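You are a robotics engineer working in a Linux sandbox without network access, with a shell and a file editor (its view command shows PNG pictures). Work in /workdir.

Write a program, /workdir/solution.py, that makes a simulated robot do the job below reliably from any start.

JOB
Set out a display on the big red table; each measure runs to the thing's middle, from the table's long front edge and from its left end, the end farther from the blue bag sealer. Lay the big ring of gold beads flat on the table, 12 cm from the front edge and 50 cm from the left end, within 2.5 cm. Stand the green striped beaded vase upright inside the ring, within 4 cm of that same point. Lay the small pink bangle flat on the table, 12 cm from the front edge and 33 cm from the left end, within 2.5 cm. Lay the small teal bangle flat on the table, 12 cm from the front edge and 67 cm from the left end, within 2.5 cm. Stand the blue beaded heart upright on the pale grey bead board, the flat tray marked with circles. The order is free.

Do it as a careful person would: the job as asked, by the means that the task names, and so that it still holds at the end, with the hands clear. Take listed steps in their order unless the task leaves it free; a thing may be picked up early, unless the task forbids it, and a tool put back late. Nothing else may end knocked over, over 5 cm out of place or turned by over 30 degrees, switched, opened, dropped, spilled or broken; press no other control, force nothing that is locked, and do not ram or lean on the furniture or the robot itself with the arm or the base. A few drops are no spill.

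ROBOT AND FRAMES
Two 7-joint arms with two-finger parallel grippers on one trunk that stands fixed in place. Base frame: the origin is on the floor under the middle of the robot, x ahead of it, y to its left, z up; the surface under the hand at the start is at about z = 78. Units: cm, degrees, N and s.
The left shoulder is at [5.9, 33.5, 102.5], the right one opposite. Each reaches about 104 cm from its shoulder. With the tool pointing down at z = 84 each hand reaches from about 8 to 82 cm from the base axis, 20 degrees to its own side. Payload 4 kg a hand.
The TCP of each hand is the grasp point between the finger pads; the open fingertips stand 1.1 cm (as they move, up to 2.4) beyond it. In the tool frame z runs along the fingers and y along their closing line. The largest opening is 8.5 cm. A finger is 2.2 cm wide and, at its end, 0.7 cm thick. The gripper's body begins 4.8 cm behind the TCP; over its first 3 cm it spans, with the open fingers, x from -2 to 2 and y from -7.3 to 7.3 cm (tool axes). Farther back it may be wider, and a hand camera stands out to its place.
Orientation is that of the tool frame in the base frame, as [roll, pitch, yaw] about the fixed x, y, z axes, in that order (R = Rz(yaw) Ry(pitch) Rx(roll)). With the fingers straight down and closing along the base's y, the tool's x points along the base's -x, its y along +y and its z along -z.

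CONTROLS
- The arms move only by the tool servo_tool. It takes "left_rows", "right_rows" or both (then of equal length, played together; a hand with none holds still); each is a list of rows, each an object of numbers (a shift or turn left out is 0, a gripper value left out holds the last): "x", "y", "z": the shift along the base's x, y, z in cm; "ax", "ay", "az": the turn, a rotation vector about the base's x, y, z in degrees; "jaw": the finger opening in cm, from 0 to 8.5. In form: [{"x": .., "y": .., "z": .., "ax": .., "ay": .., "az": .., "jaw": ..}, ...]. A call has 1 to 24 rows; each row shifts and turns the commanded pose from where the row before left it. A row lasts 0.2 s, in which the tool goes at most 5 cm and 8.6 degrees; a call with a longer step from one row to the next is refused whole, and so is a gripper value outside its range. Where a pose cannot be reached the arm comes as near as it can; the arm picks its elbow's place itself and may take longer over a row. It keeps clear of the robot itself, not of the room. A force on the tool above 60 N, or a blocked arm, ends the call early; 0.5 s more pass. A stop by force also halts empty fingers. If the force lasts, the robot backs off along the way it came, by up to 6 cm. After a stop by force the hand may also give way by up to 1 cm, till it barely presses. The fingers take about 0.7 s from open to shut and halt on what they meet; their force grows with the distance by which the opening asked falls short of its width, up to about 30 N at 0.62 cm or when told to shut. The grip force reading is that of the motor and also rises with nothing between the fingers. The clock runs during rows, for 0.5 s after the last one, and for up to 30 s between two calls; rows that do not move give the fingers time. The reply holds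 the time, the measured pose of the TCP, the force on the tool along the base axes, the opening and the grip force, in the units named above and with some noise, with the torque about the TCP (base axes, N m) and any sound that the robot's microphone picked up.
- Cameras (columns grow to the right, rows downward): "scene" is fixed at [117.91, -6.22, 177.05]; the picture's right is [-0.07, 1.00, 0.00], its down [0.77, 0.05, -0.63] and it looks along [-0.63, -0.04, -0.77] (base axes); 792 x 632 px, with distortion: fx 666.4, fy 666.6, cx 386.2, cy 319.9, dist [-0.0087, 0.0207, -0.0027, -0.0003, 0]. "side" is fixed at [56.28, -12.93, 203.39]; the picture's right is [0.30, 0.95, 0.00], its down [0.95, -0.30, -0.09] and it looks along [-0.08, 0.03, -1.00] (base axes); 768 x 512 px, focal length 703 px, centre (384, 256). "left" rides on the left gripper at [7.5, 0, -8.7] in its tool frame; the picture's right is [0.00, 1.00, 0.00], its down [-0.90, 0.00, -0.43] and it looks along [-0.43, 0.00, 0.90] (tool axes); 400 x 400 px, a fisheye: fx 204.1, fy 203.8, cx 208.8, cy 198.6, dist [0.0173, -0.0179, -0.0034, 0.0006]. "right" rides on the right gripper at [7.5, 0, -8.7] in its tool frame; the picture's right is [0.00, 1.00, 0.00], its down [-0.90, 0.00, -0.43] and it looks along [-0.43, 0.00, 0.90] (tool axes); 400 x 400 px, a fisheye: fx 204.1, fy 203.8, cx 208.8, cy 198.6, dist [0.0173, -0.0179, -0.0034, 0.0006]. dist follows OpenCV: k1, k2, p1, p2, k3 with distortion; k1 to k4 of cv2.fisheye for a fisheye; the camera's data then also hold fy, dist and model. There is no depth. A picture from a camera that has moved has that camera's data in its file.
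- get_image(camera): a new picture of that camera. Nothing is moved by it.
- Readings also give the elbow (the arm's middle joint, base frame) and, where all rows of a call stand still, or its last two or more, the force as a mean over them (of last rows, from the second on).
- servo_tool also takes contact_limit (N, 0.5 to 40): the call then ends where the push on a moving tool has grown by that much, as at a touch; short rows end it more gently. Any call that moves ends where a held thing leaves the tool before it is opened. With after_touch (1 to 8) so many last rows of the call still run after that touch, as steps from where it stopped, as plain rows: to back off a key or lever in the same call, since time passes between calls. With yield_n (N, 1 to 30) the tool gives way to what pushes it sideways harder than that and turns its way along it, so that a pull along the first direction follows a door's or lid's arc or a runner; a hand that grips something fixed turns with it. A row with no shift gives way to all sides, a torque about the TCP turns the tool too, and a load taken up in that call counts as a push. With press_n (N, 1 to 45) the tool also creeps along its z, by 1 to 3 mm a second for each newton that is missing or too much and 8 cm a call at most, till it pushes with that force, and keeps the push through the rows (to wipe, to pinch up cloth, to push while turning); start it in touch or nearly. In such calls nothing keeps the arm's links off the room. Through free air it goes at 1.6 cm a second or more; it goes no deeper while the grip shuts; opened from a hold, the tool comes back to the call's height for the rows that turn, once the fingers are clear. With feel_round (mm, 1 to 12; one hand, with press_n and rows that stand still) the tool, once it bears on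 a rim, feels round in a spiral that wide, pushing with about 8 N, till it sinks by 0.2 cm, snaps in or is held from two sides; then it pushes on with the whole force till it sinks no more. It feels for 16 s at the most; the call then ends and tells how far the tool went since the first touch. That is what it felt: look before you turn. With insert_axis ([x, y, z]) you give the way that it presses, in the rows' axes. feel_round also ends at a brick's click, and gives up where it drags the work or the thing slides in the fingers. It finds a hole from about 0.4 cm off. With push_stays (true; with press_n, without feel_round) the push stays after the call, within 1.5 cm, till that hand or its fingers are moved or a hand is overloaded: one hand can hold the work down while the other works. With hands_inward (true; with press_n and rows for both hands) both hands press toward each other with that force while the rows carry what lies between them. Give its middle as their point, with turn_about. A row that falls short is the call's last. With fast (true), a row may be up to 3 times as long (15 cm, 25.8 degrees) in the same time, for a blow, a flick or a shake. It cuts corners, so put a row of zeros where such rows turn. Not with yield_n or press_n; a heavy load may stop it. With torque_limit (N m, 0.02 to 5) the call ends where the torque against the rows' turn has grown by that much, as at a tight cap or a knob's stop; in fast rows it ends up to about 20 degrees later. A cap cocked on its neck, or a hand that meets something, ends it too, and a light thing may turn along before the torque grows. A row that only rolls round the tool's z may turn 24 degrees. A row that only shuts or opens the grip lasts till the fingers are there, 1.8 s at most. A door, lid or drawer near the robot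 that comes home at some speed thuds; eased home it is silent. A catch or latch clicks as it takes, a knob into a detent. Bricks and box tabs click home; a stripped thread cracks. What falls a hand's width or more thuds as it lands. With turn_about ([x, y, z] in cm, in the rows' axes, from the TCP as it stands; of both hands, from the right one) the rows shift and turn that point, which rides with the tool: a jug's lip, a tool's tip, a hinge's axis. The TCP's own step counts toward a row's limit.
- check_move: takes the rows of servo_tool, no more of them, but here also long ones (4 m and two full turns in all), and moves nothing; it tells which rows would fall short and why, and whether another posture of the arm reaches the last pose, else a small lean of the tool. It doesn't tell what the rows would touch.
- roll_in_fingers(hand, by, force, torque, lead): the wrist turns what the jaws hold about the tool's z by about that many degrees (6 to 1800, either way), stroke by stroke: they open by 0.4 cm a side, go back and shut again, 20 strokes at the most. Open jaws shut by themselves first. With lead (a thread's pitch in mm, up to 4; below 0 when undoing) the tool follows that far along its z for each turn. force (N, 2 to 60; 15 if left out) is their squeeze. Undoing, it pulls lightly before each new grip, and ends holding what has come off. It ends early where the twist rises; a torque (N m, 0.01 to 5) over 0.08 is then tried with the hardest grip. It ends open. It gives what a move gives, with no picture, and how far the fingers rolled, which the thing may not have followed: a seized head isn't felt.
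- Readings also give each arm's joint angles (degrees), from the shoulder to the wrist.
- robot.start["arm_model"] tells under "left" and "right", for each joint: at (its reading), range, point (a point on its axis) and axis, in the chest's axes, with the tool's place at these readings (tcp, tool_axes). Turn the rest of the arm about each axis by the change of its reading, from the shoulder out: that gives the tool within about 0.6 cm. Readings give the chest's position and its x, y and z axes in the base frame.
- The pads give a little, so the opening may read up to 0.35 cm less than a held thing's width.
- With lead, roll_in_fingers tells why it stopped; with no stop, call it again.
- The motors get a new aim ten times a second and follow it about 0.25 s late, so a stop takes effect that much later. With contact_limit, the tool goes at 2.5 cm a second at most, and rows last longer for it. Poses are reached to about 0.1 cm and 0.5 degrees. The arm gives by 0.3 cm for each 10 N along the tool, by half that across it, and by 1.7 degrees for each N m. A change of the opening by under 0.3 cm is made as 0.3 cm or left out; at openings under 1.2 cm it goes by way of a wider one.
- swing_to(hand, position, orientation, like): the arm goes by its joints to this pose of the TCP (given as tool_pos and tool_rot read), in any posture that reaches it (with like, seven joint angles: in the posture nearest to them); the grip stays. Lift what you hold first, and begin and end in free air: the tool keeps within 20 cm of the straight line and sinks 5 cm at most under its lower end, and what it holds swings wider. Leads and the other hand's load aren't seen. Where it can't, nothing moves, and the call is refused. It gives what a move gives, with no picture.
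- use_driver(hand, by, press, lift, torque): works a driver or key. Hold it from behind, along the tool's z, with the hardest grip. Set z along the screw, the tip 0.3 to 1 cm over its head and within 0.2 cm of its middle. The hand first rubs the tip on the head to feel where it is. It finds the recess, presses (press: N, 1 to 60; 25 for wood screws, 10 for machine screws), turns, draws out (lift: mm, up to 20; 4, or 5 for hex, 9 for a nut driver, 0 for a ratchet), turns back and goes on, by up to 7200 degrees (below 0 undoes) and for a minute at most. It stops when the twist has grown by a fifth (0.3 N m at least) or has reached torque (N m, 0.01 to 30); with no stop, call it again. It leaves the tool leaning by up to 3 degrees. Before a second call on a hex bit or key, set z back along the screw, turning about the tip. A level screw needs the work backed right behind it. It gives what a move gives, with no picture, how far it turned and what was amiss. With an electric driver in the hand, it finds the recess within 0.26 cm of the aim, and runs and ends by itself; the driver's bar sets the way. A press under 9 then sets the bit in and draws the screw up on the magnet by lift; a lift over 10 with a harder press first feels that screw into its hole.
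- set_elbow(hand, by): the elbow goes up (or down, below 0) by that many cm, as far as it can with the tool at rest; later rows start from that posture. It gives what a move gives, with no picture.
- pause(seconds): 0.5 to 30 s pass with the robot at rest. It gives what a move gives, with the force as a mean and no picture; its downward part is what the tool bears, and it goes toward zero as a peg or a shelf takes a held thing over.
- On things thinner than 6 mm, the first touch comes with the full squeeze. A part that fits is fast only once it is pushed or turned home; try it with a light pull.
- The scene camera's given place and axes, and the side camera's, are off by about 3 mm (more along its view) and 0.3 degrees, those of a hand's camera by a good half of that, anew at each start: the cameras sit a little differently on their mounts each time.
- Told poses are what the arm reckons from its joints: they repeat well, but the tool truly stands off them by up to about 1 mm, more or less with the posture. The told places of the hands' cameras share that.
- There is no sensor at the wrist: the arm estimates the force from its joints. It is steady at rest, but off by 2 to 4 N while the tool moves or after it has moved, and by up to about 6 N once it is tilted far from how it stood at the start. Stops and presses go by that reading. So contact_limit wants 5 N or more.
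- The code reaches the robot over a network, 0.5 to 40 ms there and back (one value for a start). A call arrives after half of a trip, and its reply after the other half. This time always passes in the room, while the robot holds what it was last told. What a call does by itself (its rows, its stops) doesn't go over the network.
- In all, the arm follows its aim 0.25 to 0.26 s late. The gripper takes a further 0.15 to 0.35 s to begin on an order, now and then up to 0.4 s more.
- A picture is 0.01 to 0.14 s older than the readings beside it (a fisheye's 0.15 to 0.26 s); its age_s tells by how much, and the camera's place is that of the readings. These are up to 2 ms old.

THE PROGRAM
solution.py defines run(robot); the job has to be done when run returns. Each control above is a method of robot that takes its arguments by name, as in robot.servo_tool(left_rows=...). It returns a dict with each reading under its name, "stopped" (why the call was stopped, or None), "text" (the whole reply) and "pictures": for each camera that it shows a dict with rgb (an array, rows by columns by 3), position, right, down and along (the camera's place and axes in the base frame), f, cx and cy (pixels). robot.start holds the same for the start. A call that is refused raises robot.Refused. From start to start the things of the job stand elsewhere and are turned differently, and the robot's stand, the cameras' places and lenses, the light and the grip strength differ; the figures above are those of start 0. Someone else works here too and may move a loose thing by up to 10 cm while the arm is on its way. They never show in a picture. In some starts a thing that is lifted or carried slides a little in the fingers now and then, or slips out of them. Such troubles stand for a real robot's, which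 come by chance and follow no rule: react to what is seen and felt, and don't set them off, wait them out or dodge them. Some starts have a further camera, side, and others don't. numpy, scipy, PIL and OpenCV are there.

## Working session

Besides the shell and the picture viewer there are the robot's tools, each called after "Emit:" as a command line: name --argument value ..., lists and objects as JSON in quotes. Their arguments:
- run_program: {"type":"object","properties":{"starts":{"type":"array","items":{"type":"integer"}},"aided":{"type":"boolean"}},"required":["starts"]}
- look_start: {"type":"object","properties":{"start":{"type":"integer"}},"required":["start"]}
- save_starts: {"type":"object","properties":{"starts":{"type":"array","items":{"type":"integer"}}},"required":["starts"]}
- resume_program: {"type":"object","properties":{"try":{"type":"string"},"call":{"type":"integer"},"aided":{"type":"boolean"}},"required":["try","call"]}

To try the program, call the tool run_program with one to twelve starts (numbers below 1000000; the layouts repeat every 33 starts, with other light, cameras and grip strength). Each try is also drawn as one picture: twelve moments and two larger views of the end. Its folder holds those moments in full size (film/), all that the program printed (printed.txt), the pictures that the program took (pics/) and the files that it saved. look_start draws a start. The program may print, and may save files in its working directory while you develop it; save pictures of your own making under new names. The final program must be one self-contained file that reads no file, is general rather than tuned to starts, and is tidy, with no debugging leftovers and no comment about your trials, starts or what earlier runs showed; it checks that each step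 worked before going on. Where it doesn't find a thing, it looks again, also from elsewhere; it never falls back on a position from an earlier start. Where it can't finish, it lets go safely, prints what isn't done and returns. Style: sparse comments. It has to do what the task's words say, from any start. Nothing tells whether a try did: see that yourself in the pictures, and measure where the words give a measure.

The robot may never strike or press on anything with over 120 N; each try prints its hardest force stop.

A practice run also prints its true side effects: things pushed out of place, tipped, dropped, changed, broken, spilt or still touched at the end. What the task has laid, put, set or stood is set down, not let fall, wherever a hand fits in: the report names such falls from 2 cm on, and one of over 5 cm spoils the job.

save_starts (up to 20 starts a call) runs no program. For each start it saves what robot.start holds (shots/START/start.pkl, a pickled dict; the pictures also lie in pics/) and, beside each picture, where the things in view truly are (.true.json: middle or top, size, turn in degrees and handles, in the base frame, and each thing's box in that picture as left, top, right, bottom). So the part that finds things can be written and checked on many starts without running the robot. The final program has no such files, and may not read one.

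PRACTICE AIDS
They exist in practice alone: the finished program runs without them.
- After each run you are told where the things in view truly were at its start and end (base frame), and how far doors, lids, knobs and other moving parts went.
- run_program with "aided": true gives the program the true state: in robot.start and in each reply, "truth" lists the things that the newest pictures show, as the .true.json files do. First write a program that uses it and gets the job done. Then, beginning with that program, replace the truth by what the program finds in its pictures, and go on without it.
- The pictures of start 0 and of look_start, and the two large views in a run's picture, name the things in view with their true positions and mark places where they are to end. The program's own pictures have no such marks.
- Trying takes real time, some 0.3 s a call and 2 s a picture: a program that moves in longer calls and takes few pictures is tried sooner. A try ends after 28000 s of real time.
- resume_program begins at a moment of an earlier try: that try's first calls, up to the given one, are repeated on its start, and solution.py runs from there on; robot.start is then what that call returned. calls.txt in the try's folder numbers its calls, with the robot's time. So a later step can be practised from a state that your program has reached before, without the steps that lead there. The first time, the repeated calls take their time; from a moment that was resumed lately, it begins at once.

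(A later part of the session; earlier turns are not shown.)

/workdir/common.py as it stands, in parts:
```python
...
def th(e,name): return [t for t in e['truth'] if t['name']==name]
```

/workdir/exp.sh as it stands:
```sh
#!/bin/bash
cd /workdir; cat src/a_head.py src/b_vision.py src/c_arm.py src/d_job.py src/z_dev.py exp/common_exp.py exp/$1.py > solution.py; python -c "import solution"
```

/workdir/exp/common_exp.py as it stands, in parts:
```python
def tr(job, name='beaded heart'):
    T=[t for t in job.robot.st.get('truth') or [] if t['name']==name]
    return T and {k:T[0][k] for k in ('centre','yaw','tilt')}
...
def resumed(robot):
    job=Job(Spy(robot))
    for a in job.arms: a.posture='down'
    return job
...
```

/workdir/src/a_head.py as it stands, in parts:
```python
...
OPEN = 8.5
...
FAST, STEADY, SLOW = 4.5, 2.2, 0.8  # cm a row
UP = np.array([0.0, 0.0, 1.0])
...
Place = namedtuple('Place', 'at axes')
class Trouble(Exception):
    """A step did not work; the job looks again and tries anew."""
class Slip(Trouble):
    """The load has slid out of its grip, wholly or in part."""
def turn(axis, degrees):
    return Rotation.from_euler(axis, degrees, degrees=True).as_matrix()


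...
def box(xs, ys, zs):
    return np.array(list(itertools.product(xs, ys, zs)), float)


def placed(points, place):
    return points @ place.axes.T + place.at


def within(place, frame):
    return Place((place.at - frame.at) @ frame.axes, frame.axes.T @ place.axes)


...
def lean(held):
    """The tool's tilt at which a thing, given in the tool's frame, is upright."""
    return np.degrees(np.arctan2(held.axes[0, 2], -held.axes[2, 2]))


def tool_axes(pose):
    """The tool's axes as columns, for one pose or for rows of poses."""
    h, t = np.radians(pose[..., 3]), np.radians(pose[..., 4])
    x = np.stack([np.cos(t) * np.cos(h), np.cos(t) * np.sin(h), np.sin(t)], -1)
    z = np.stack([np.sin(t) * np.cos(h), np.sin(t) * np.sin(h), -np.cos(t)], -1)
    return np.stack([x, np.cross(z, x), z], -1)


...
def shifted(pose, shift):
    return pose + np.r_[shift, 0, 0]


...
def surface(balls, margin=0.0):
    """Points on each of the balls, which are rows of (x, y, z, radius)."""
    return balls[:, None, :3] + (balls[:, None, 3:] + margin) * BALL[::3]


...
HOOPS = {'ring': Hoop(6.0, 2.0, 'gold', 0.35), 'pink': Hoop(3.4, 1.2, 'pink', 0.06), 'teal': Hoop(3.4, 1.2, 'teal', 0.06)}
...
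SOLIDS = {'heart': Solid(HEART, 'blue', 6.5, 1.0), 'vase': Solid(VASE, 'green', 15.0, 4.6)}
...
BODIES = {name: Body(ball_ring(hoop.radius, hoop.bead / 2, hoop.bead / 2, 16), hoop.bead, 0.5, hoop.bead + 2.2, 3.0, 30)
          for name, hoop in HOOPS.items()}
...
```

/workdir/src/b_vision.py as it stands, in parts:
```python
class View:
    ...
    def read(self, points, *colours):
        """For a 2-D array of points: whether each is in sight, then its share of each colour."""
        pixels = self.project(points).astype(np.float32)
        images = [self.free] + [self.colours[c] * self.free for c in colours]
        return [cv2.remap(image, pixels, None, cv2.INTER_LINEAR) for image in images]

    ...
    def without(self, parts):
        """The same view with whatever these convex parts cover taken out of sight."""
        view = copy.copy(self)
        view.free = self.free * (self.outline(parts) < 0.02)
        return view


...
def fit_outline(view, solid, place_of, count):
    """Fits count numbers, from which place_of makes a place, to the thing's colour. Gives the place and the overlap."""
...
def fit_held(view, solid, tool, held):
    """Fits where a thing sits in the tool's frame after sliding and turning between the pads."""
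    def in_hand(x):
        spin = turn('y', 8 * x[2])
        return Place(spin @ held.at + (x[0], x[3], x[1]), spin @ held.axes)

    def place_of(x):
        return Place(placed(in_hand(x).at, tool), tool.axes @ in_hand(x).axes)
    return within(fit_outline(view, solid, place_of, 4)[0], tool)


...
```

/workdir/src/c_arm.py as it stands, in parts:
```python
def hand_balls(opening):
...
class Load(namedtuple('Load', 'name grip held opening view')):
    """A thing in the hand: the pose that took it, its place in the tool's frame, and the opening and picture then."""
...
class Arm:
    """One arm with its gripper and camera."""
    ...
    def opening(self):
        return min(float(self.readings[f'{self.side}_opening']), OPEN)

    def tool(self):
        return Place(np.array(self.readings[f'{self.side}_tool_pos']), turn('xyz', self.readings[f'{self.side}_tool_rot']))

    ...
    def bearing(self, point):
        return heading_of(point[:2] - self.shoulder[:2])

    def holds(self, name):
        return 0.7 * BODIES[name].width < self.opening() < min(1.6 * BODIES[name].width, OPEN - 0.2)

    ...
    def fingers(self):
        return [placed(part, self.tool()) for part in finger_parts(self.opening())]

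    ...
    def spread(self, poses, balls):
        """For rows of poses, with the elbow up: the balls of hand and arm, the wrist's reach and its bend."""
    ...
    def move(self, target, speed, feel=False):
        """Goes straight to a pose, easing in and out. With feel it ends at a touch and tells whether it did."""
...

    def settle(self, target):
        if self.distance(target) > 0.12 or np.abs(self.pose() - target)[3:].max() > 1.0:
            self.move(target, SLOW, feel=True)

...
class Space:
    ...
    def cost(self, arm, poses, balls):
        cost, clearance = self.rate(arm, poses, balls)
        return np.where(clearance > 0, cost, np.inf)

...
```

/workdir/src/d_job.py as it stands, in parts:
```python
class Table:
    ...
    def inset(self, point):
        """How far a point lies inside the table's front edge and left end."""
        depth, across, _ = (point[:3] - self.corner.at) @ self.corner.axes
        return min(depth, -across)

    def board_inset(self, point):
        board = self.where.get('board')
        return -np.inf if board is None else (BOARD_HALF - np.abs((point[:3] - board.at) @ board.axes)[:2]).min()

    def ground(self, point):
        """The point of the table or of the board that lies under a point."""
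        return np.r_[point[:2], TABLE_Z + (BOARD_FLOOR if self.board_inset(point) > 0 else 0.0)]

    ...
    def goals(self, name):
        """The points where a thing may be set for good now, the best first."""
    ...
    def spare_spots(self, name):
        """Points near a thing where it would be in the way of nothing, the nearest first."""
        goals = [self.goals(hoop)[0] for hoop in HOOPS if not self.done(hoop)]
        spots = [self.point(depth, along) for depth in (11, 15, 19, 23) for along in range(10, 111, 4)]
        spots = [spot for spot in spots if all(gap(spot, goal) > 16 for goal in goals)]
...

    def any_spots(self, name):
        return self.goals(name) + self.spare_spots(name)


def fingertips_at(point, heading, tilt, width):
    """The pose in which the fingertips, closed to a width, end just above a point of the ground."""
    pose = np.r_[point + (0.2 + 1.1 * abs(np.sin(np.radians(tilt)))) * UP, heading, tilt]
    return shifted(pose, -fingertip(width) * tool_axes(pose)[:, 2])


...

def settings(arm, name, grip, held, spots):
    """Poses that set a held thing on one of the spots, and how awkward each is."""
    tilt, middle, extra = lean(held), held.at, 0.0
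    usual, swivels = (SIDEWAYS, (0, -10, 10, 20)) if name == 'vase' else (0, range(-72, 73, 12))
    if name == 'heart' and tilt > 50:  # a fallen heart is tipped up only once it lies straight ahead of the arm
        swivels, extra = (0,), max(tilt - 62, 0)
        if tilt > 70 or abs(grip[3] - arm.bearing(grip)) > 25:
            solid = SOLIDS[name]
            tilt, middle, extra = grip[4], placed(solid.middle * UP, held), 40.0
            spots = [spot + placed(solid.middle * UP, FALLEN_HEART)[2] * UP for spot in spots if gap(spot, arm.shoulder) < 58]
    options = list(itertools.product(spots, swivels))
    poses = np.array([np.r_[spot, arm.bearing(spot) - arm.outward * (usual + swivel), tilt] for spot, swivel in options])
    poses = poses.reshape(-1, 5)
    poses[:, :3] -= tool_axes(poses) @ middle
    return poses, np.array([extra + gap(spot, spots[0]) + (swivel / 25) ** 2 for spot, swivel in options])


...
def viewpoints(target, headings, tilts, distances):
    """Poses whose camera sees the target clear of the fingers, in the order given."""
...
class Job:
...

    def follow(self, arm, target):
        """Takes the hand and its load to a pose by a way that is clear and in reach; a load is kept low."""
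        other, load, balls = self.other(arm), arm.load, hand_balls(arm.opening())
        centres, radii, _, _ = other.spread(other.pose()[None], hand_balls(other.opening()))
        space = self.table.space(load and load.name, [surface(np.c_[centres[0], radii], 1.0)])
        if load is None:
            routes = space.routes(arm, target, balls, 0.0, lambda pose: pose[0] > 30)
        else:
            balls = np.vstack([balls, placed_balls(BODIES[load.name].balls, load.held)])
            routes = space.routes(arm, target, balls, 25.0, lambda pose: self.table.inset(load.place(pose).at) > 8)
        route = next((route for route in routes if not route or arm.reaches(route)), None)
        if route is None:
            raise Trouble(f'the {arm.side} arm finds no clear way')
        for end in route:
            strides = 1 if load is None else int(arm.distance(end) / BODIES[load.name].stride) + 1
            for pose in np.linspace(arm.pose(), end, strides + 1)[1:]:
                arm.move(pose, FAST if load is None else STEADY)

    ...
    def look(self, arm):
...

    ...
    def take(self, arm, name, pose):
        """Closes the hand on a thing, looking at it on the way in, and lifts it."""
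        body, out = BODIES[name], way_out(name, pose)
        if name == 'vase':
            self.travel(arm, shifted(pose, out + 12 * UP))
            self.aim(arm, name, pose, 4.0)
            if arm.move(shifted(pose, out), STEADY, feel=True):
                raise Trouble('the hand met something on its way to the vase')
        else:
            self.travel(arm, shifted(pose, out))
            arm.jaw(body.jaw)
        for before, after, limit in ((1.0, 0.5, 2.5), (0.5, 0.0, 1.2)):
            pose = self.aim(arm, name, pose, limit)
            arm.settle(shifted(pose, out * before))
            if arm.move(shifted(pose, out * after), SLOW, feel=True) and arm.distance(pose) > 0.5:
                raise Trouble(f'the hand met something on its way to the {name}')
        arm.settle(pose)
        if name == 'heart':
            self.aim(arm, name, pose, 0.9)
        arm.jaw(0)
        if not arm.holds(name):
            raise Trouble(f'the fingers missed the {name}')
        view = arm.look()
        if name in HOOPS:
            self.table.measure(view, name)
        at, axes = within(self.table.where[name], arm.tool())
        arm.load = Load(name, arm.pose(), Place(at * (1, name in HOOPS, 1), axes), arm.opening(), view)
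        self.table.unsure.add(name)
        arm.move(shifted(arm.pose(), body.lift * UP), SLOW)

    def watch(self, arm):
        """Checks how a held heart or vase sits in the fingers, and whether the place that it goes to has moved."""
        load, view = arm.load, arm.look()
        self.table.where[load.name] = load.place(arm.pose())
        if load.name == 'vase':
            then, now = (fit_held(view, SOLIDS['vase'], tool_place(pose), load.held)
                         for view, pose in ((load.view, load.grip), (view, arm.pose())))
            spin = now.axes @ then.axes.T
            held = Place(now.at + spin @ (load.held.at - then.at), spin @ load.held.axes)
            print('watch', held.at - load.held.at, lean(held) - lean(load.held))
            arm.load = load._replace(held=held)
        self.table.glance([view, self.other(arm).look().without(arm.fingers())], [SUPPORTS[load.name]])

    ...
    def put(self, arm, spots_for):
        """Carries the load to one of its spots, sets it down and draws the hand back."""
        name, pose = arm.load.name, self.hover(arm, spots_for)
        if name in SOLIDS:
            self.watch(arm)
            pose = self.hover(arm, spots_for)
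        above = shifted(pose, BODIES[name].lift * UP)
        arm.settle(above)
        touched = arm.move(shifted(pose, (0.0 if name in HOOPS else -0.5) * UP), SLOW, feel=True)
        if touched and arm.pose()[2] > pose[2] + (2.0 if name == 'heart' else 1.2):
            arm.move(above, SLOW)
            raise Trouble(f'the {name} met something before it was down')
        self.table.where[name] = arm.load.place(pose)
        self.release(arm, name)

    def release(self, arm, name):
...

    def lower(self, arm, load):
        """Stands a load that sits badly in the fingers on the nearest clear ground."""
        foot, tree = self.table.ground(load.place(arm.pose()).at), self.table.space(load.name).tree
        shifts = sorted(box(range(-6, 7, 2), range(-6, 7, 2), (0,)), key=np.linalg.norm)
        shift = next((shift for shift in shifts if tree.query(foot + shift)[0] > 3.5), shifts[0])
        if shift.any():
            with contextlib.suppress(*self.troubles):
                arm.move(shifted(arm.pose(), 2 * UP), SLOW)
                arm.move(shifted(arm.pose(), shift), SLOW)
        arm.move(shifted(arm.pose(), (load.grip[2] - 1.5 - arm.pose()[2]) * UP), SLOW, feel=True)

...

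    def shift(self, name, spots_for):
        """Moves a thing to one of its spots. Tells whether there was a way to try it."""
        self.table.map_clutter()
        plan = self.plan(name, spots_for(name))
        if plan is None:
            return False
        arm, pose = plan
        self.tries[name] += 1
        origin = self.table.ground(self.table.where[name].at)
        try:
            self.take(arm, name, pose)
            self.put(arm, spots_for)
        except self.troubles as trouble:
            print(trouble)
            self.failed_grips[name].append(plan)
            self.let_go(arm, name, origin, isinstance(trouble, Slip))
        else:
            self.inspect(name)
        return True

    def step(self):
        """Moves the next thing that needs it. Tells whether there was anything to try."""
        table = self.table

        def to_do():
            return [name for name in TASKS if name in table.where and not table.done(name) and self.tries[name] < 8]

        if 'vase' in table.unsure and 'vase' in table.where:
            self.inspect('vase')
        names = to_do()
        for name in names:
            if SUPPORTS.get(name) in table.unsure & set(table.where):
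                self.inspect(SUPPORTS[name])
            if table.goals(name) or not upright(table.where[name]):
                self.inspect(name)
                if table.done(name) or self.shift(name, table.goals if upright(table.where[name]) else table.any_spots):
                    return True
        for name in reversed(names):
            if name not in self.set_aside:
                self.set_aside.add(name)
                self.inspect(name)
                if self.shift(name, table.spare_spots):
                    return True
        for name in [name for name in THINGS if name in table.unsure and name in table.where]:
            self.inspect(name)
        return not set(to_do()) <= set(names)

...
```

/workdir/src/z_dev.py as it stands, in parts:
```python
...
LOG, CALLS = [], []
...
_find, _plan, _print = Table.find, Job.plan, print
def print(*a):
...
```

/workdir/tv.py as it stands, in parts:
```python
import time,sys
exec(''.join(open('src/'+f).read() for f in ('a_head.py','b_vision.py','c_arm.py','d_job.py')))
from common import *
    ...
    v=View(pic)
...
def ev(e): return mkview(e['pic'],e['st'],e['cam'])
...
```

```bash
cd /workdir && rm -rf src_v3 && cp -r src src_v3 && python3 - <<'EOF'
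def sub(f, a, b):
    s=open(f).read(); assert s.count(a)==1,(f,a,s.count(a)); open(f,'w').write(s.replace(a,b))
A,B,C,D=('src/'+n for n in ('a_head.py','b_vision.py','c_arm.py','d_job.py'))
sub(B,'''    """Fits where a thing sits in the tool's frame after sliding and turning between the pads."""
    def in_hand(x):
        spin = turn('y', 8 * x[2])
        return Place(spin @ held.at + (x[0], x[3], x[1]), spin @ held.axes)

    def place_of(x):
        return Place(placed(in_hand(x).at, tool), tool.axes @ in_hand(x).axes)
    return within(fit_outline(view, solid, place_of, 4)[0], tool)
''','''    """Fits where a thing sits in the tool's frame after sliding and turning between the pads, or gives None."""
    def place_of(x):
        spin = turn('y', 8 * x[2])
        return Place(placed(spin @ held.at + (x[0], 0, x[1]), tool), tool.axes @ spin @ held.axes)
    place, overlap = fit_outline(view, solid, place_of, 3)
    return within(place, tool) if overlap > 0.55 else None
''')
sub(C,'''    def settle(self, target):
''','''    def probe(self, target, speed=SLOW):
        """Moves until a touch and tells whether there was one. An early stop may be noise, so it has to come twice."""
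        return self.move(target, speed, True) and (self.distance(target) < 1.0 or self.move(target, speed, True))

    def settle(self, target):
''')
sub(D,'''    def any_spots(self, name):
        return self.goals(name) + self.spare_spots(name)
''','''    def spots_round(self, point):
        """Points of the table and the board round a point, the nearest first."""
        shifts = sorted(box(range(-12, 13, 3), range(-12, 13, 3), (0,)), key=np.linalg.norm)
        spots = [self.ground(point + shift) for shift in shifts]
        return [spot for spot in spots if self.inset(spot) > 5 and abs(self.board_inset(spot)) > 3]
''')
sub(D,'''end just above a point of the ground."""
    pose = np.r_[point + (0.2 + 1.1 * abs(np.sin(np.radians(tilt)))) * UP, heading, tilt]''','''end at a point of the ground."""
    pose = np.r_[point + 1.1 * abs(np.sin(np.radians(tilt))) * UP, heading, tilt]''')
sub(D,'''def settings(arm, name, grip, held, spots):''','''def taken_fallen(grip, held):
    return lean(held) - grip[4] > 60


def settings(arm, name, grip, held, spots):''')
sub(D,"    if name == 'heart' and tilt > 50:  # a fallen","    if taken_fallen(grip, held):  # a fallen")
sub(D,'''    def follow(self, arm, target):
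        """Takes the hand and its load to a pose by a way that is clear and in reach; a load is kept low."""
        other, load, balls = self.other(arm), arm.load, hand_balls(arm.opening())
        centres, radii, _, _ = other.spread(other.pose()[None], hand_balls(other.opening()))
        space = self.table.space(load and load.name, [surface(np.c_[centres[0], radii], 1.0)])
''','''    def space_for(self, arm):
        other = self.other(arm)
        centres, radii, _, _ = other.spread(other.pose()[None], hand_balls(other.opening()))
        return self.table.space(arm.load and arm.load.name, [surface(np.c_[centres[0], radii], 1.0)])

    def follow(self, arm, target):
        """Takes the hand and its load to a pose by a way that is clear and in reach; a load is kept low."""
        space, load, balls = self.space_for(arm), arm.load, hand_balls(arm.opening())
''')
sub(D,"if arm.move(shifted(pose, out), STEADY, feel=True):","if arm.probe(shifted(pose, out), STEADY):")
sub(D,"if arm.move(shifted(pose, out * after), SLOW, feel=True) and","if arm.probe(shifted(pose, out * after)) and")
sub(D,"touched = arm.move(shifted(pose, (0.0 if name in HOOPS else -0.5) * UP), SLOW, feel=True)","touched = arm.probe(shifted(pose, (0.0 if name in HOOPS else -0.5) * UP))")
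sub(D,'''            spin = now.axes @ then.axes.T
            held = Place(now.at + spin @ (load.held.at - then.at), spin @ load.held.axes)
            print('watch', held.at - load.held.at, lean(held) - lean(load.held))
            arm.load = load._replace(held=held)
''','''            if not (then and now):
                raise Slip('the vase is not seen in the fingers')
            spin = now.axes @ then.axes.T
            held = Place(now.at + spin @ (load.held.at - then.at), spin @ load.held.axes)
            print('watch', held.at - load.held.at, lean(held) - lean(load.held))
            arm.load = load._replace(held=held)
''')
s=open(D).read()
i,j=s.index('    def lower(self'),s.index('    def shift(self')
s=s[:i]+'''    def side_view(self, arm):
        """A picture of a hand's load that the other hand takes, as nearly along the closing line as it can."""
        other, load = self.other(arm), arm.load
        self.table.where[load.name] = load.place(arm.pose())
        target = placed(SOLIDS[load.name].middle * UP, load.place(arm.pose()))
        for distance in (24, 32, 42):
            poses = viewpoints(target, other.bearing(target) + np.arange(-45, 46, 15), (40, 50, 60, 70), (distance,))
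            costs = self.space_for(other).cost(other, poses, hand_balls(OPEN))
            costs -= 30 * np.abs(tool_axes(poses)[..., 2] @ arm.tool().axes[:, 1])
            if costs.min(initial=np.inf) < np.inf:
                with contextlib.suppress(Trouble):
                    self.follow(other, poses[costs.argmin()])
                    view = other.look().without(arm.fingers())
                    self.follow(other, other.lookout)
                    return view
        raise Trouble(f'the {other.side} hand cannot look at the {load.name}')

    def rescue(self, arm):
        """Sees how a heart or vase that has slid now sits in the fingers, and stands it on the nearest clear ground."""
        load, view = arm.load, self.side_view(arm)
        held = load.held
        for _ in range(2):
            held = held and fit_held(view, SOLIDS[load.name], arm.tool(), held)
        if held is None:
            raise Trouble(f'the {load.name} is not seen in the fingers')
        print('watch', held.at - load.held.at, lean(held) - lean(load.held))
        arm.load = load._replace(held=held, opening=arm.opening(), grip=np.r_[arm.pose()[:4], lean(held)], view=None)
        foot = arm.load.place(arm.pose()).at
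        arm.move(shifted(arm.pose(), self.table.ground(foot) + BODIES[load.name].lift * UP - foot), SLOW)
        self.put(arm, lambda name: self.table.spots_round(foot) + self.table.spare_spots(name))

    def let_go(self, arm, name, origin, trouble):
        """After a step that failed: sets down what is still held, and backs the hand away."""
        self.table.unsure.add(name)
        for attempt in range(3):
            try:
                if arm.load and attempt == 0 and not isinstance(trouble, Slip):
                    return self.put(arm, lambda _: [origin] + self.table.spare_spots(name))
                if arm.load and name in SOLIDS and arm.holds(name) and not taken_fallen(*arm.load[1:3]):
                    return self.rescue(arm)
            except self.troubles as error:
                print(error)
        load, arm.load = arm.load, None
        if load and arm.holds(name):
            arm.probe(shifted(arm.pose(), (load.grip[2] - 1.5 - arm.pose()[2]) * UP))
        if load:
            self.table.where[name] = load.place(arm.pose())
        if load or arm.pose()[2] < origin[2] + (27 if name == 'vase' else 13):
            self.release(arm, name)

'''+s[j:]
open(D,'w').write(s)
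sub(D,"self.let_go(arm, name, origin, isinstance(trouble, Slip))","self.let_go(arm, name, origin, trouble)")
sub(D,"else table.any_spots):","else table.spare_spots):")
EOF
grep -n "load.grip\|\.view\b" src/*.py
```

```text
src/d_job.py:384:                         for view, pose in ((load.view, load.grip), (view, arm.pose())))
src/d_job.py:468:            arm.probe(shifted(arm.pose(), (load.grip[2] - 1.5 - arm.pose()[2]) * UP))
```

```bash
cd /workdir && export OMP_NUM_THREADS=1 OPENBLAS_NUM_THREADS=1 && python3 - <<'EOF'
def sub(f, a, b):
    s=open(f).read(); assert s.count(a)==1,(f,a,s.count(a)); open(f,'w').write(s.replace(a,b))
D='src/d_job.py'
sub(D,"arm.load = load._replace(held=held, opening=arm.opening(), grip=np.r_[arm.pose()[:4], lean(held)], view=None)","arm.load = Load(load.name, arm.pose(), held, arm.opening(), arm.look())")
sub(D,"            arm.probe(shifted(arm.pose(), (load.grip[2] - 1.5 - arm.pose()[2]) * UP))\n","            foot = load.place(arm.pose()).at\n            arm.probe(shifted(arm.pose(), self.table.ground(foot) - foot - 1.5 * UP))\n")
EOF
cat > t37.py <<'EOF'
from tv import *
def fitn(view, solid, tool, held, n):
    def place_of(x):
        spin = turn('y', 8 * x[2])
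        return Place(placed(spin @ held.at + (x[0], x[3] if n>3 else 0, x[1]), tool), tool.axes @ spin @ held.axes)
    p,o=fit_outline(view, solid, place_of, n)
    return within(p, tool),o
for d in sorted(glob.glob('runs/01[345]*')):
    l=pickle.load(open(d+'/log.pkl','rb')); g=None; N='striped beaded vase'
    for i,e in enumerate(l):
        if e['cam'] not in('left','right') or not 6<e['st'][e['cam']+'_opening']<8 or not th(e,N) or Arm(None,e['cam'],e['st']).pose()[4]<80: continue
        if e['tag']=='take': g=e
        elif 'watch' in e['tag'] and g is not None and e['cam']==g['cam']:
            t0,t1=th(g,N)[0],th(e,N)[0]
            T0,T1=(Arm(None,x['cam'],x['st']).tool() for x in (g,e))
            held=within(Place(np.r_[t0['centre'][:2],78],np.eye(3)),T0); held=Place(held.at*(1,0,1),held.axes)
            sh=((np.array(t1['centre'])-T1.at)@T1.axes-(np.array(t0['centre'])-T0.at)@T0.axes)[::2]
            out=[]
            for n in (3,4):
                (a,oa),(b,ob)=(fitn(ev(x),SOLIDS['vase'],T,held,n) for x,T in ((g,T0),(e,T1)))
                mid=lambda p:placed(15.4*UP,p)[::2]
                out+=['| ov %.2f %.2f lean %5.1f'%(oa,ob,lean(b)-lean(a)),mid(b)-mid(a)]
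            print(d[5:],'true',t0['tilt'],t1['tilt'],sh,*out)
EOF
python3 t37.py
```

```text
013_start48 true 0 0 [-0.11 -0.02] | ov 0.92 0.93 lean   0.4 [ 0.04 -0.17] | ov 0.94 0.94 lean  -0.3 [-0.   -0.02]
013_start50 true 0 0 [ 0.   -0.04] | ov 0.94 0.95 lean   0.3 [ 0.03 -0.04] | ov 0.95 0.96 lean   0.4 [ 0.04 -0.06]
013_start51 true 0 0 [-0.01 -0.02] | ov 0.93 0.94 lean   1.2 [ 0.09 -0.27] | ov 0.93 0.94 lean   1.4 [ 0.09 -0.28]
013_start52 true 0 1 [-0.07  0.  ] | ov 0.95 0.97 lean   0.2 [-0.05 -0.08] | ov 0.96 0.97 lean   0.2 [-0.06 -0.08]
013_start53 true 0 1 [-0.22 -0.69] | ov 0.96 0.97 lean  -0.7 [-0.21 -0.74] | ov 0.96 0.97 lean  -0.8 [-0.22 -0.71]
013_start54 true 0 0 [-0.05 -0.08] | ov 0.94 0.94 lean   0.8 [-0.01 -0.28] | ov 0.94 0.95 lean   0.7 [-0.02 -0.26]
013_start57 true 0 1 [-0.06 -0.04] | ov 0.95 0.95 lean   0.6 [ 0.03 -0.21] | ov 0.95 0.95 lean   0.6 [ 0.03 -0.19]
013_start58 true 1 0 [-0.27  0.04] | ov 0.95 0.96 lean  -0.3 [-0.27 -0.03] | ov 0.95 0.96 lean  -0.3 [-0.27 -0.02]
013_start59 true 1 1 [-0.06  0.03] | ov 0.94 0.94 lean   0.2 [-0.04 -0.04] | ov 0.94 0.94 lean  -0.3 [-0.07  0.06]
013_start60 true 0 1 [-0.26 -0.15] | ov 0.95 0.97 lean   1.6 [-0.19 -0.31] | ov 0.96 0.97 lean   1.4 [-0.2  -0.26]
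013_start61 true 0 0 [-0.02 -0.07] | ov 0.96 0.96 lean   1.4 [ 0.   -0.32] | ov 0.96 0.96 lean   1.3 [-0.01 -0.29]
013_start62 true 0 0 [-0.07 -0.01] | ov 0.93 0.94 lean   1.1 [-0.02 -0.3 ] | ov 0.93 0.94 lean   1.1 [-0.02 -0.3 ]
014_start54 true 0 0 [-0.1   0.01] | ov 0.92 0.94 lean   1.5 [-0.08 -0.34] | ov 0.93 0.95 lean   1.5 [-0.08 -0.32]
014_start61 true 0 0 [-0.08 -0.04] | ov 0.96 0.97 lean   1.3 [-0.04 -0.3 ] | ov 0.96 0.97 lean   1.2 [-0.05 -0.27]
014_start63 true 0 0 [-0.05  0.1 ] | ov 0.95 0.95 lean   0.6 [ 0.03 -0.2 ] | ov 0.95 0.96 lean   0.6 [ 0.03 -0.19]
014_start64 true 0 0 [-0.11 -0.  ] | ov 0.92 0.92 lean   0.2 [-0.01 -0.07] | ov 0.95 0.95 lean  -0.6 [-0.06  0.17]
014_start65 true 0 0 [-0.23 -0.18] | ov 0.93 0.96 lean  -0.3 [-0.2 -0.2] | ov 0.94 0.96 lean  -0.5 [-0.21 -0.17]
014_start66 true 0 0 [-0.01  0.02] | ov 0.91 0.95 lean  -0.2 [-0.07  0.01] | ov 0.93 0.96 lean  -0.2 [-0.07  0.02]
014_start67 true 0 0 [-0.15 -0.49] | ov 0.93 0.93 lean  -0.4 [-0.08 -0.36] | ov 0.97 0.97 lean  -1.0 [-0.11 -0.24]
014_start68 true 0 0 [-0.21 -0.05] | ov 0.95 0.95 lean   0.6 [-0.08 -0.14] | ov 0.95 0.95 lean   0.4 [-0.09 -0.11]
014_start69 true 0 0 [0.01 0.02] | ov 0.96 0.97 lean   0.5 [-0.03 -0.18] | ov 0.96 0.97 lean   0.3 [-0.04 -0.14]
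014_start70 true 0 0 [-0.02  0.02] | ov 0.95 0.94 lean  -0.1 [0.03 0.05] | ov 0.95 0.95 lean   0.3 [ 0.06 -0.04]
014_start71 true 1 0 [-0.15  0.12] | ov 0.88 0.96 lean  -0.4 [-0.38  0.11] | ov 0.88 0.96 lean  -0.2 [-0.37  0.08]
014_start72 true 0 0 [0.02 0.02] | ov 0.93 0.96 lean   0.2 [-0.02 -0.13] | ov 0.94 0.96 lean   0.1 [-0.03 -0.1 ]
015_start53 true 0 1 [0.01 0.  ] | ov 0.94 0.95 lean   0.9 [ 0.05 -0.21] | ov 0.95 0.95 lean   0.6 [ 0.03 -0.15]
015_start69 true 1 0 [-0.02  0.09] | ov 0.95 0.96 lean   0.5 [ 0.02 -0.12] | ov 0.96 0.96 lean   0.2 [ 0.   -0.05]
015_start71 true 0 1 [-0.03  0.  ] | ov 0.89 0.95 lean   0.2 [-0.21 -0.05] | ov 0.89 0.95 lean   0.4 [-0.19 -0.12]
015_start72 true 0 0 [-0.15  0.09] | ov 0.93 0.97 lean  -1.1 [-0.25  0.2 ] | ov 0.93 0.97 lean  -0.9 [-0.25  0.17]
015_start73 true 0 0 [-0.04 -0.02] | ov 0.93 0.94 lean   0.7 [ 0.01 -0.18] | ov 0.94 0.95 lean   0.4 [-0.01 -0.11]
015_start74 true 1 0 [-0.1  -0.09] | ov 0.94 0.93 lean  -0.7 [-0.1  -0.05] | ov 0.94 0.93 lean  -0.7 [-0.1  -0.05]
015_start75 true 1 1 [ 0.03 -0.05] | ov 0.94 0.95 lean   0.6 [ 0.03 -0.18] | ov 0.94 0.95 lean   0.4 [ 0.02 -0.14]
015_start76 true 1 0 [ 0.02 -0.04] | ov 0.90 0.96 lean  -1.3 [-0.24  0.25] | ov 0.90 0.96 lean  -1.2 [-0.23  0.23]
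015_start77 true 0 0 [ 0.01 -0.05] | ov 0.96 0.96 lean  -0.0 [-0.02 -0.06] | ov 0.96 0.96 lean   0.1 [-0.02 -0.08]
015_start78 true 0 0 [-0.07 -0.03] | ov 0.93 0.94 lean   0.5 [ 0.02 -0.04] | ov 0.93 0.94 lean   0.8 [ 0.04 -0.1 ]
015_start79 true 0 0 [ 0.01 -0.  ] | ov 0.95 0.96 lean   1.1 [ 0.03 -0.31] | ov 0.95 0.96 lean   0.8 [ 0.01 -0.22]
015_start80 true 1 1 [-0.03  0.07] | ov 0.94 0.77 lean   0.2 [ 0.04 -0.05] | ov 0.96 0.79 lean   0.1 [ 0.04 -0.04]
```

```bash
cd /workdir && cat > exp/e6.py <<'EOF'
import glob
def restore(job, name):
    """Finds the earlier try that holds this very state, and takes its table and load."""
    key=[job.robot.start[s+'_tool_pos'] for s in ('left','right')]; best=(9e9,)
    for d in glob.glob('/workdir/runs/0*/calls.pkl'):
        if not any('/%s_'%k in d for k in SRC): continue
        C=pickle.load(open(d,'rb'))
        for i,c in enumerate(C):
            if c[0]!='plan':
                e=np.abs(np.array([c[2][s+'_tool_pos'] for s in ('left','right')])-key).sum()+abs(c[2]['clock']-job.robot.start['clock'])
                if e<best[0]: best=(e,C,i,d)
    _,C,i,d=best; _print('restored',d,i,round(best[0],2))
    j=max(k for k in range(i) if C[k][0]=='plan'); S=C[j][2]; T=job.table
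    T.where={k:Place(*v) for k,v in S['where'].items()}; T.clutter=S['clutter'].astype(float); T.corner=Place(*S['corner'])
    side=C[i][1]; arm=[a for a in job.arms if a.side==side][0]
    g=next(k for k in range(j,i+1) if C[k][0]=='take' and C[k][2][side+'_opening']<8)
    then=Arm(None,side,C[g][2]); at,axes=within(T.where[name],then.tool())
    if name=='heart':
        axes=within(Place(at,turn('z',then.pose()[3])),then.tool()).axes
    arm.load=Load(name,then.pose(),Place(at*(1,0,1),axes),then.opening(),None)
    if name=='vase': arm.posture='level'
    return arm,T.ground(T.where[name].at)
SRC=('013','014','015')
def run(robot):
    robot.start['pictures']={'scene':0}
    job=resumed(robot); name='vase' if any(a.pose()[4]>80 for a in job.arms) else 'heart'
    arm,origin=restore(job,name)
    try:
        job.let_go(arm,name,origin,Slip('x'))
        job.robot.get_image(camera=arm.side); _print(tr(job,{'heart':'beaded heart','vase':'striped beaded vase'}[name]))
    finally: pickle.dump(LOG, open('log.pkl', 'wb')); pickle.dump(CALLS, open('calls.pkl', 'wb'))
EOF
./exp.sh e6
```

```text
(no output)
```

Emit:
resume_program --try "runs/015_start71" --call 179 --aided true

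```text
start 71: the program ran to its end; ended at 281 s after 23 calls; force stops 0; side effects: none; picture: runs/024_start71/film.png
truly, at the start (base frame, cm): bead ring middle [44.2, -9.6, 79.0], turned 54.0 degrees; threading table front edge top [47.5, -9.0, 78.0], turned -90.0 degrees; striped beaded vase middle [45.5, -37.6, 93.4], turned -169.0 degrees; bead bangle middle [75.0, 2.0, 79.1], turned -90.0 degrees; bead bangle middle [75.5, -8.0, 79.1], turned -90.0 degrees; beaded heart middle [43.0, 40.0, 83.4], turned -162.0 degrees; bead board top [75.0, -3.0, 78.5], turned -90.0 degrees; jar lid middle [72.0, -26.5, 87.4], turned -90.0 degrees; beaded duck middle [67.9, 23.5, 81.7], turned -110.0 degrees; bead cup middle [72.0, 32.0, 81.8], turned -90.0 degrees; thread spool middle [72.0, 16.0, 80.2], turned -90.0 degrees
truly, at the end (base frame, cm): bead ring middle [47.0, 5.9, 79.0], turned 67.0 degrees; threading table front edge top [47.5, -9.0, 78.0], turned -90.0 degrees; striped beaded vase middle [45.5, -37.6, 93.4], turned -169.0 degrees; bead bangle middle [47.1, 23.0, 78.6], turned -50.0 degrees; bead bangle middle [46.9, -10.9, 78.6], turned -71.0 degrees; beaded heart middle [40.4, 39.9, 83.4], turned -106.0 degrees; bead board top [75.8, -2.2, 78.5], turned -90.0 degrees; beaded duck middle [67.9, 23.5, 81.7], turned -110.0 degrees; bead cup middle [72.0, 32.0, 81.8], turned -90.0 degrees; thread spool middle [72.0, 16.0, 80.2], turned -90.0 degrees; bead cup middle [74.0, 41.0, 81.8], turned -90.0 degrees; jar lid middle [72.0, -26.5, 87.4], turned -90.0 degrees; bag sealer time dial middle [67.1, -38.5, 83.2], turned to 0.0 degrees (shut 0.0, open 180.0); bead cup middle [75.0, 50.0, 81.8], turned -90.0 degrees
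truly, parts that move: bag sealer time dial turns from 0 (shut) to 180 (open) degrees: 0 at the start, 0 to 0 on the way, 0 at the end; bead gauge power switch turns from -28 (shut) to 28 (open) degrees: -28 at the start, -28 to -28 on the way, -28 at the end; counting scale tare button slides from 0 (shut) to 2 (open) mm: -0 at the start, -0 to -0 on the way, -0 at the end
restored /workdir/runs/015_start71/calls.pkl 97 0.03
{'centre': [40.4, 39.9, 83.4], 'yaw': -106.0, 'tilt': 0}
```

```bash
cd /workdir && cut -c1-200 runs/024_start71/out.txt; python3 events.py runs/024_start71 | cut -c1-200
```

```text
2 servo r t=250 [ 48.18  -6.56 105.01  54.14  40.1 ] o 8.51 F [1.6, -1.5, 0.3] q [6, 7, -14, 113, -40, 32, 64] let_go>follow 
3 servo r t=253 [ 50.51  16.91  90.95 107.98  69.8 ] o 8.51 F [3.5, -2.0, -1.3] q [6, 65, -34, 76, -52, 53, 123] let_go>follow 
4 pic 0 right let_go
6 servo r t=257 [ 48.35  -6.54 104.99  54.26  40.2 ] o 8.51 F [2.5, -2.1, -0.3] q [6, 8, -14, 112, -40, 32, 64] let_go>follow 
7 servo r t=261 [ 45.99 -30.03 118.94   0.2    9.9 ] o 8.51 F [2.0, -0.3, 0.1] q [3, 5, -2, 76, 1, 89, -5] let_go>follow 
PRINT watch [-2.76  0.    0.15] 33.06177852507395
8 pic 1 left let_go
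9 servo l t=262 [42.83 39.92 89.35 18.2  17.8 ] o 4.88 F [-1.1, -0.5, -1.8] q [4, 12, 14, 130, -1, 20, -8] let_go 
11 servo l t=266 [41.14 38.26 89.37 43.47 34.9 ] o 4.88 F [-0.1, 0.7, -1.3] q [71, 26, 72, 143, 18, 5, -68] let_go>put>follow 
12 servo l t=270 [39.49 36.53 89.39 69.14 51.1 ] o 4.88 F [-0.1, 0.4, -0.2] q [85, 54, 75, 133, 0, 27, -90] let_go>put>follow 
13 servo l t=271 [39.48 36.5  89.26 69.72 51.6 ] o 4.88 F [-0.5, 1.0, 0.3] q [85, 55, 74, 132, 0, 27, -90] let_go>put>follow 
14 pic 2 left let_go>put>watch
15 pic 3 right let_go>put>watch
     find board (array([75.5, -2.5, 78. ]), '90', 'up')
17 servo l t=273 [39.5  36.53 89.1  69.22 51.5 ] o 4.88 F [-0.5, 1.4, -0.3] q [85, 55, 74, 133, 0, 26, -90] let_go>put>follow 
18 servo l t=275 [39.49 36.58 87.3  69.24 51.2 ] o 4.88 F [-0.6, 1.2, 1.4] q [83, 56, 71, 133, -2, 24, -90] let_go>put stopped in row 6 (left hand): the force on the tool changed by as much
19 servo l t=276 [39.48 36.48 87.3  69.19 51.2 ] o 4.88 F [-0.5, 1.5, 1.2] q [83, 56, 71, 133, -2, 24, -90] let_go>put stopped in row 3 (left hand): the force on the tool changed by as much
20 servo l t=277 [39.48 36.48 87.3  69.27 51.2 ] o 5.56 F [-0.6, 1.0, -0.4] q [83, 56, 71, 133, -2, 24, -90] let_go>put>release 
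21 servo l t=279 [39.49 36.48 87.3  69.27 51.2 ] o 8.51 F [-0.4, 1.2, -0.5] q [83, 56, 71, 133, -2, 24, -90] let_go>put>release 
22 servo l t=281 [36.94 30.03 87.27 69.24 51.2 ] o 8.51 F [0.1, 1.2, -0.6] q [94, 58, 71, 128, -5, 37, -95] let_go>put>release 
23 pic 4 left 
== runs/024_start71
5 266.3 let_go>put>follow l beaded heart [43.5 40.3 84.5] -> [42.6 39.8 84.9] yaw -159.0 -134.0 tilt 31 14 tcp [42.8 39.9 89.3] [41.1 38.3 89.4] o 4.88 rel [-0.1  0.1  0. ]
6 270.0 let_go>put>follow l beaded heart [42.6 39.8 84.9] -> [40.6 39.6 85.7] yaw -134.0 -108.0 tilt 14 4 tcp [41.1 38.3 89.4] [39.5 36.5 89.4] o 4.88 rel [-0.  0. -0.]
11 277.4 let_go>put>release l beaded heart [40.5 39.6 83.6] -> [40.4 39.9 83.4] yaw -108.0 -106.0 tilt 5 0 tcp [39.5 36.5 87.3] [39.5 36.5 87.3] o 5.56 rel [-0.  -0.2  0.3]
```

Emit:
resume_program --try "runs/014_start71" --call 121 --aided true

```text
start 71: the program ran to its end; ended at 212 s after 23 calls; force stops 0; side effects: none; picture: runs/025_start71/film.png
truly, at the start (base frame, cm): bead ring middle [44.2, -9.6, 79.0], turned 54.0 degrees; threading table front edge top [47.5, -9.0, 78.0], turned -90.0 degrees; striped beaded vase middle [45.5, -37.6, 93.4], turned -169.0 degrees; bead bangle middle [75.0, 2.0, 79.1], turned -90.0 degrees; bead bangle middle [75.5, -8.0, 79.1], turned -90.0 degrees; beaded heart middle [43.0, 40.0, 83.4], turned -162.0 degrees; bead board top [75.0, -3.0, 78.5], turned -90.0 degrees; jar lid middle [72.0, -26.5, 87.4], turned -90.0 degrees; beaded duck middle [67.9, 23.5, 81.7], turned -110.0 degrees; bead cup middle [72.0, 32.0, 81.8], turned -90.0 degrees; thread spool middle [72.0, 16.0, 80.2], turned -90.0 degrees
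truly, at the end (base frame, cm): bead ring middle [47.0, 5.9, 79.0], turned 67.0 degrees; threading table front edge top [47.5, -9.0, 78.0], turned -90.0 degrees; striped beaded vase middle [45.5, -37.6, 93.4], turned -169.0 degrees; bead bangle middle [47.0, 23.1, 78.6], turned -60.0 degrees; bead bangle middle [46.9, -11.0, 78.6], turned -116.0 degrees; beaded heart middle [41.1, 38.9, 83.4], turned 133.0 degrees; bead board top [75.0, -3.0, 78.5], turned -90.0 degrees; beaded duck middle [67.9, 23.5, 81.7], turned -110.0 degrees; bead cup middle [72.0, 32.0, 81.8], turned -90.0 degrees; bead cup middle [74.0, 41.0, 81.8], turned -90.0 degrees; bead cup middle [75.0, 50.0, 81.8], turned -90.0 degrees; jar lid middle [72.0, -26.5, 87.4], turned -90.0 degrees; bag sealer time dial middle [67.1, -38.5, 83.2], turned to 0.0 degrees (shut 0.0, open 180.0); thread spool middle [72.0, 16.0, 80.2], turned -90.0 degrees
truly, parts that move: bag sealer time dial turns from 0 (shut) to 180 (open) degrees: 0 at the start, 0 to 0 on the way, 0 at the end; bead gauge power switch turns from -28 (shut) to 28 (open) degrees: -28 at the start, -28 to -28 on the way, -28 at the end; counting scale tare button slides from 0 (shut) to 2 (open) mm: -0 at the start, -0 to -0 on the way, -0 at the end
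restored /workdir/runs/014_start71/calls.pkl 65 0.09
{'centre': [41.1, 38.9, 83.4], 'yaw': 133.0, 'tilt': 0}
```

Emit:
resume_program --try "runs/013_start53" --call 124 --aided true

```text
start 53: the program ran to its end; ended at 198 s after 15 calls; force stops 0; side effects: none; picture: runs/026_start53/film.png
truly, at the start (base frame, cm): bead ring middle [62.0, -14.8, 79.0], turned -165.0 degrees; threading table front edge top [52.5, -9.0, 78.0], turned -90.0 degrees; striped beaded vase middle [55.4, -56.5, 93.4], turned 43.0 degrees; bead bangle middle [80.0, 2.1, 79.1], turned -90.0 degrees; bead bangle middle [80.5, -7.9, 79.1], turned -90.0 degrees; beaded heart middle [58.0, 35.3, 83.4], turned -77.0 degrees; bead board top [80.0, -2.9, 78.5], turned -90.0 degrees; beaded duck middle [72.9, 23.6, 81.7], turned -110.0 degrees; jar lid middle [77.0, -26.4, 87.4], turned -90.0 degrees; thread spool middle [77.0, 16.1, 80.2], turned -90.0 degrees
truly, at the end (base frame, cm): bead ring middle [52.2, 6.1, 79.0], turned -139.0 degrees; threading table front edge top [52.5, -9.0, 78.0], turned -90.0 degrees; striped beaded vase middle [55.4, -56.5, 93.4], turned 43.0 degrees; bead bangle middle [51.9, 23.1, 78.6], turned -14.0 degrees; bead bangle middle [52.0, -10.8, 78.6], turned -118.0 degrees; beaded heart middle [58.0, 35.1, 83.4], turned -68.0 degrees; bead board top [80.0, -2.9, 78.5], turned -90.0 degrees; bead cup middle [77.0, 32.1, 81.8], turned -90.0 degrees; beaded duck middle [72.9, 23.6, 81.7], turned -110.0 degrees; bead cup middle [79.0, 41.1, 81.8], turned -90.0 degrees; bead cup middle [80.0, 50.1, 81.8], turned -90.0 degrees; thread spool middle [77.0, 16.1, 80.2], turned -90.0 degrees; beading needle middle [87.0,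 20.6, 78.9], turned -90.0 degrees; counting scale tare button middle [92.0, 38.5, 81.4], slid to -0.0 (shut 0.0, open 0.2); bead spinner power switch middle [95.9, 25.5, 82.6], turned to -28.0 degrees (shut -28.0, open 28.0); jar lid middle [77.0, -26.4, 87.4], turned -90.0 degrees
truly, parts that move: bag sealer time dial turns from 0 (shut) to 180 (open) degrees: 0 at the start, 0 to 0 on the way, 0 at the end; bag sealer arm turns from -13 (shut) to 0 (open) degrees: -13 at the start, -13 to -13 on the way, -13 at the end; bead gauge power switch turns from -28 (shut) to 28 (open) degrees: -28 at the start, -28 to -28 on the way, -28 at the end; bead spinner power switch turns from -28 (shut) to 28 (open) degrees: -28 at the start, -28 to -28 on the way, -28 at the end; counting scale tare button slides from 0 (shut) to 2 (open) mm: -0 at the start, -0 to -0 on the way, -0 at the end
restored /workdir/runs/013_start53/calls.pkl 67 0.15
the right hand cannot look at the heart
the right hand cannot look at the heart
the right hand cannot look at the heart
{'centre': [58.0, 35.1, 83.4], 'yaw': -68.0, 'tilt': 0}
```

Emit:
resume_program --try "runs/015_start75" --call 117 --aided true

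```text
start 75: the program ran to its end; ended at 178 s after 24 calls; force stops 0; side effects: none; picture: runs/027_start75/film.png
truly, at the start (base frame, cm): bead ring middle [49.1, -9.8, 79.0], turned -162.0 degrees; threading table front edge top [47.5, -4.0, 78.0], turned -90.0 degrees; striped beaded vase middle [46.5, -54.5, 93.4], turned 72.0 degrees; bead bangle middle [78.5, 5.0, 79.1], turned -90.0 degrees; bead bangle middle [79.0, -5.0, 79.1], turned -90.0 degrees; beaded heart middle [40.2, 42.9, 83.4], turned 101.0 degrees; bead board top [78.5, 0.0, 78.5], turned -90.0 degrees; beaded duck middle [71.4, 26.5, 81.7], turned -110.0 degrees; thread spool middle [75.5, 19.0, 80.2], turned -90.0 degrees
truly, at the end (base frame, cm): bead ring middle [47.2, 11.2, 79.0], turned -148.0 degrees; threading table front edge top [47.5, -4.0, 78.0], turned -90.0 degrees; striped beaded vase middle [46.5, -54.5, 93.4], turned 72.0 degrees; bead bangle middle [47.2, 28.0, 78.6], turned -31.0 degrees; bead bangle middle [47.1, -5.8, 78.6], turned -85.0 degrees; beaded heart middle [39.6, 44.1, 83.4], turned 103.0 degrees; bead board top [78.5, 0.0, 78.5], turned -90.0 degrees; beaded duck middle [71.4, 26.5, 81.7], turned -110.0 degrees; bead cup middle [75.5, 35.0, 81.8], turned -90.0 degrees; bead cup middle [77.5, 44.0, 81.8], turned -90.0 degrees; bag sealer time dial middle [67.1, -33.5, 83.2], turned to 0.0 degrees (shut 0.0, open 180.0); bead cup middle [78.5, 53.0, 81.8], turned -90.0 degrees; jar lid middle [75.5, -23.5, 87.4], turned -90.0 degrees
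truly, parts that move: bag sealer time dial turns from 0 (shut) to 180 (open) degrees: 0 at the start, 0 to 0 on the way, 0 at the end
restored /workdir/runs/015_start75/calls.pkl 62 0.07
the right hand cannot look at the heart
the right hand cannot look at the heart
the right hand cannot look at the heart
{'centre': [39.6, 44.1, 83.4], 'yaw': 103.0, 'tilt': 0}
```

Emit:
resume_program --try "runs/014_start68" --call 121 --aided true

```text
start 68: the program ran to its end; ended at 202 s after 18 calls; force stops 0; side effects: none; picture: runs/028_start68/film.png
truly, at the start (base frame, cm): bead ring middle [43.0, -13.7, 79.0], turned -74.0 degrees; threading table front edge top [47.5, -9.0, 78.0], turned -90.0 degrees; striped beaded vase middle [53.2, -63.0, 93.4], turned -78.0 degrees; bead bangle middle [71.6, 0.0, 79.1], turned -90.0 degrees; bead bangle middle [72.1, -10.0, 79.1], turned -90.0 degrees; beaded heart middle [48.4, 41.4, 83.4], turned 62.0 degrees; bead board top [71.6, -5.0, 78.5], turned -90.0 degrees; jar lid middle [68.6, -28.5, 87.4], turned -90.0 degrees; screw-top jar middle [68.6, -28.5, 82.9], turned -90.0 degrees; bag sealer time dial middle [67.1, -38.5, 83.2], turned to 0.0 degrees (shut 0.0, open 180.0); beaded pen pot middle [73.6, -22.0, 82.3], turned -90.0 degrees
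truly, at the end (base frame, cm): bead ring middle [47.0, 6.5, 79.0], turned -53.0 degrees; threading table front edge top [47.5, -9.0, 78.0], turned -90.0 degrees; striped beaded vase middle [53.2, -63.0, 93.4], turned -78.0 degrees; bead bangle middle [46.9, 23.2, 78.6], turned -72.0 degrees; bead bangle middle [47.5, -10.5, 78.6], turned -92.0 degrees; beaded heart middle [71.0, -4.9, 83.9], turned -30.0 degrees; bead board top [71.6, -5.0, 78.5], turned -90.0 degrees; bead board middle [71.6, -5.0, 78.6], turned -90.0 degrees; large bead middle [82.9, -1.0, 78.9], turned -90.0 degrees; large bead middle [84.1, -5.0, 79.0], turned -90.0 degrees; beaded pen pot middle [73.6, -22.0, 82.3], turned -90.0 degrees; large bead middle [84.1, 3.0, 78.8], turned -90.0 degrees; thread spool middle [68.6, 14.0, 80.2], turned -90.0 degrees; jar lid middle [68.6, -28.5, 87.4], turned -90.0 degrees; screw-top jar middle [68.6, -28.5, 82.9], turned -90.0 degrees; sorting dish middle [86.6, -21.5, 79.0], turned -90.0 degrees
truly, parts that move: bag sealer time dial turns from 0 (shut) to 180 (open) degrees: 0 at the start, 0 to 0 on the way, 0 at the end; counting scale tare button slides from 0 (shut) to 2 (open) mm: -0 at the start, -0 to -0 on the way, -0 at the end
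restored /workdir/runs/014_start68/calls.pkl 66 0.04
{'centre': [71.0, -4.9, 83.9], 'yaw': -30.0, 'tilt': 0}
```

```bash
cd /workdir && tail -42 runs/015_start74/out.txt | grep "servo" | head -8 | cut -c1-150
```

```text
216 servo r t=330 [ 45.48 -63.3  103.74  13.2   90.14] o 8.49 F [-0.2, -0.9, -0.7] q [-71, 43, 8, 119, 88, -95, -19] take 
218 servo r t=332 [ 45.61 -63.39 103.73  13.7   89.66] o 8.51 F [0.9, -1.7, -0.1] q [-70, 42, 8, 118, 88, -95, -20] take 
219 servo r t=336 [ 51.8  -61.93 103.68  13.7   90.07] o 8.51 F [-0.2, -2.1, 0.3] q [-64, 43, 4, 117, 80, -90, -20] take 
220 servo r t=338 [ 51.82 -61.89 103.7   13.4   90.06] o 6.99 F [0.0, -1.2, 1.9] q [-64, 43, 4, 117, 80, -89, -20] take 
222 servo r t=341 [ 51.8  -61.97 107.16  13.4   90.  ] o 6.99 F [0.7, 1.3, -6.4] q [-64, 38, 4, 117, 80, -88, -25] take 
224 servo r t=342 [ 51.78 -61.95 108.44  13.5   90.  ] o 6.99 F [1.7, -0.7, -5.9] q [-64, 36, 4, 116, 80, -88, -27] put>follow 
225 servo r t=345 [ 54.01 -46.1  108.44  32.9   90.2 ] o 6.99 F [1.0, -0.3, -1.5] q [-54, 35, -1, 120, 87, -88, -24] put>follow 
226 servo r t=349 [ 56.25 -30.31 108.45  52.6   90.23] o 6.99 F [-0.5, 0.1, -1.4] q [-40, 36, -8, 118, 89, -85, -26] put>follow 
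```

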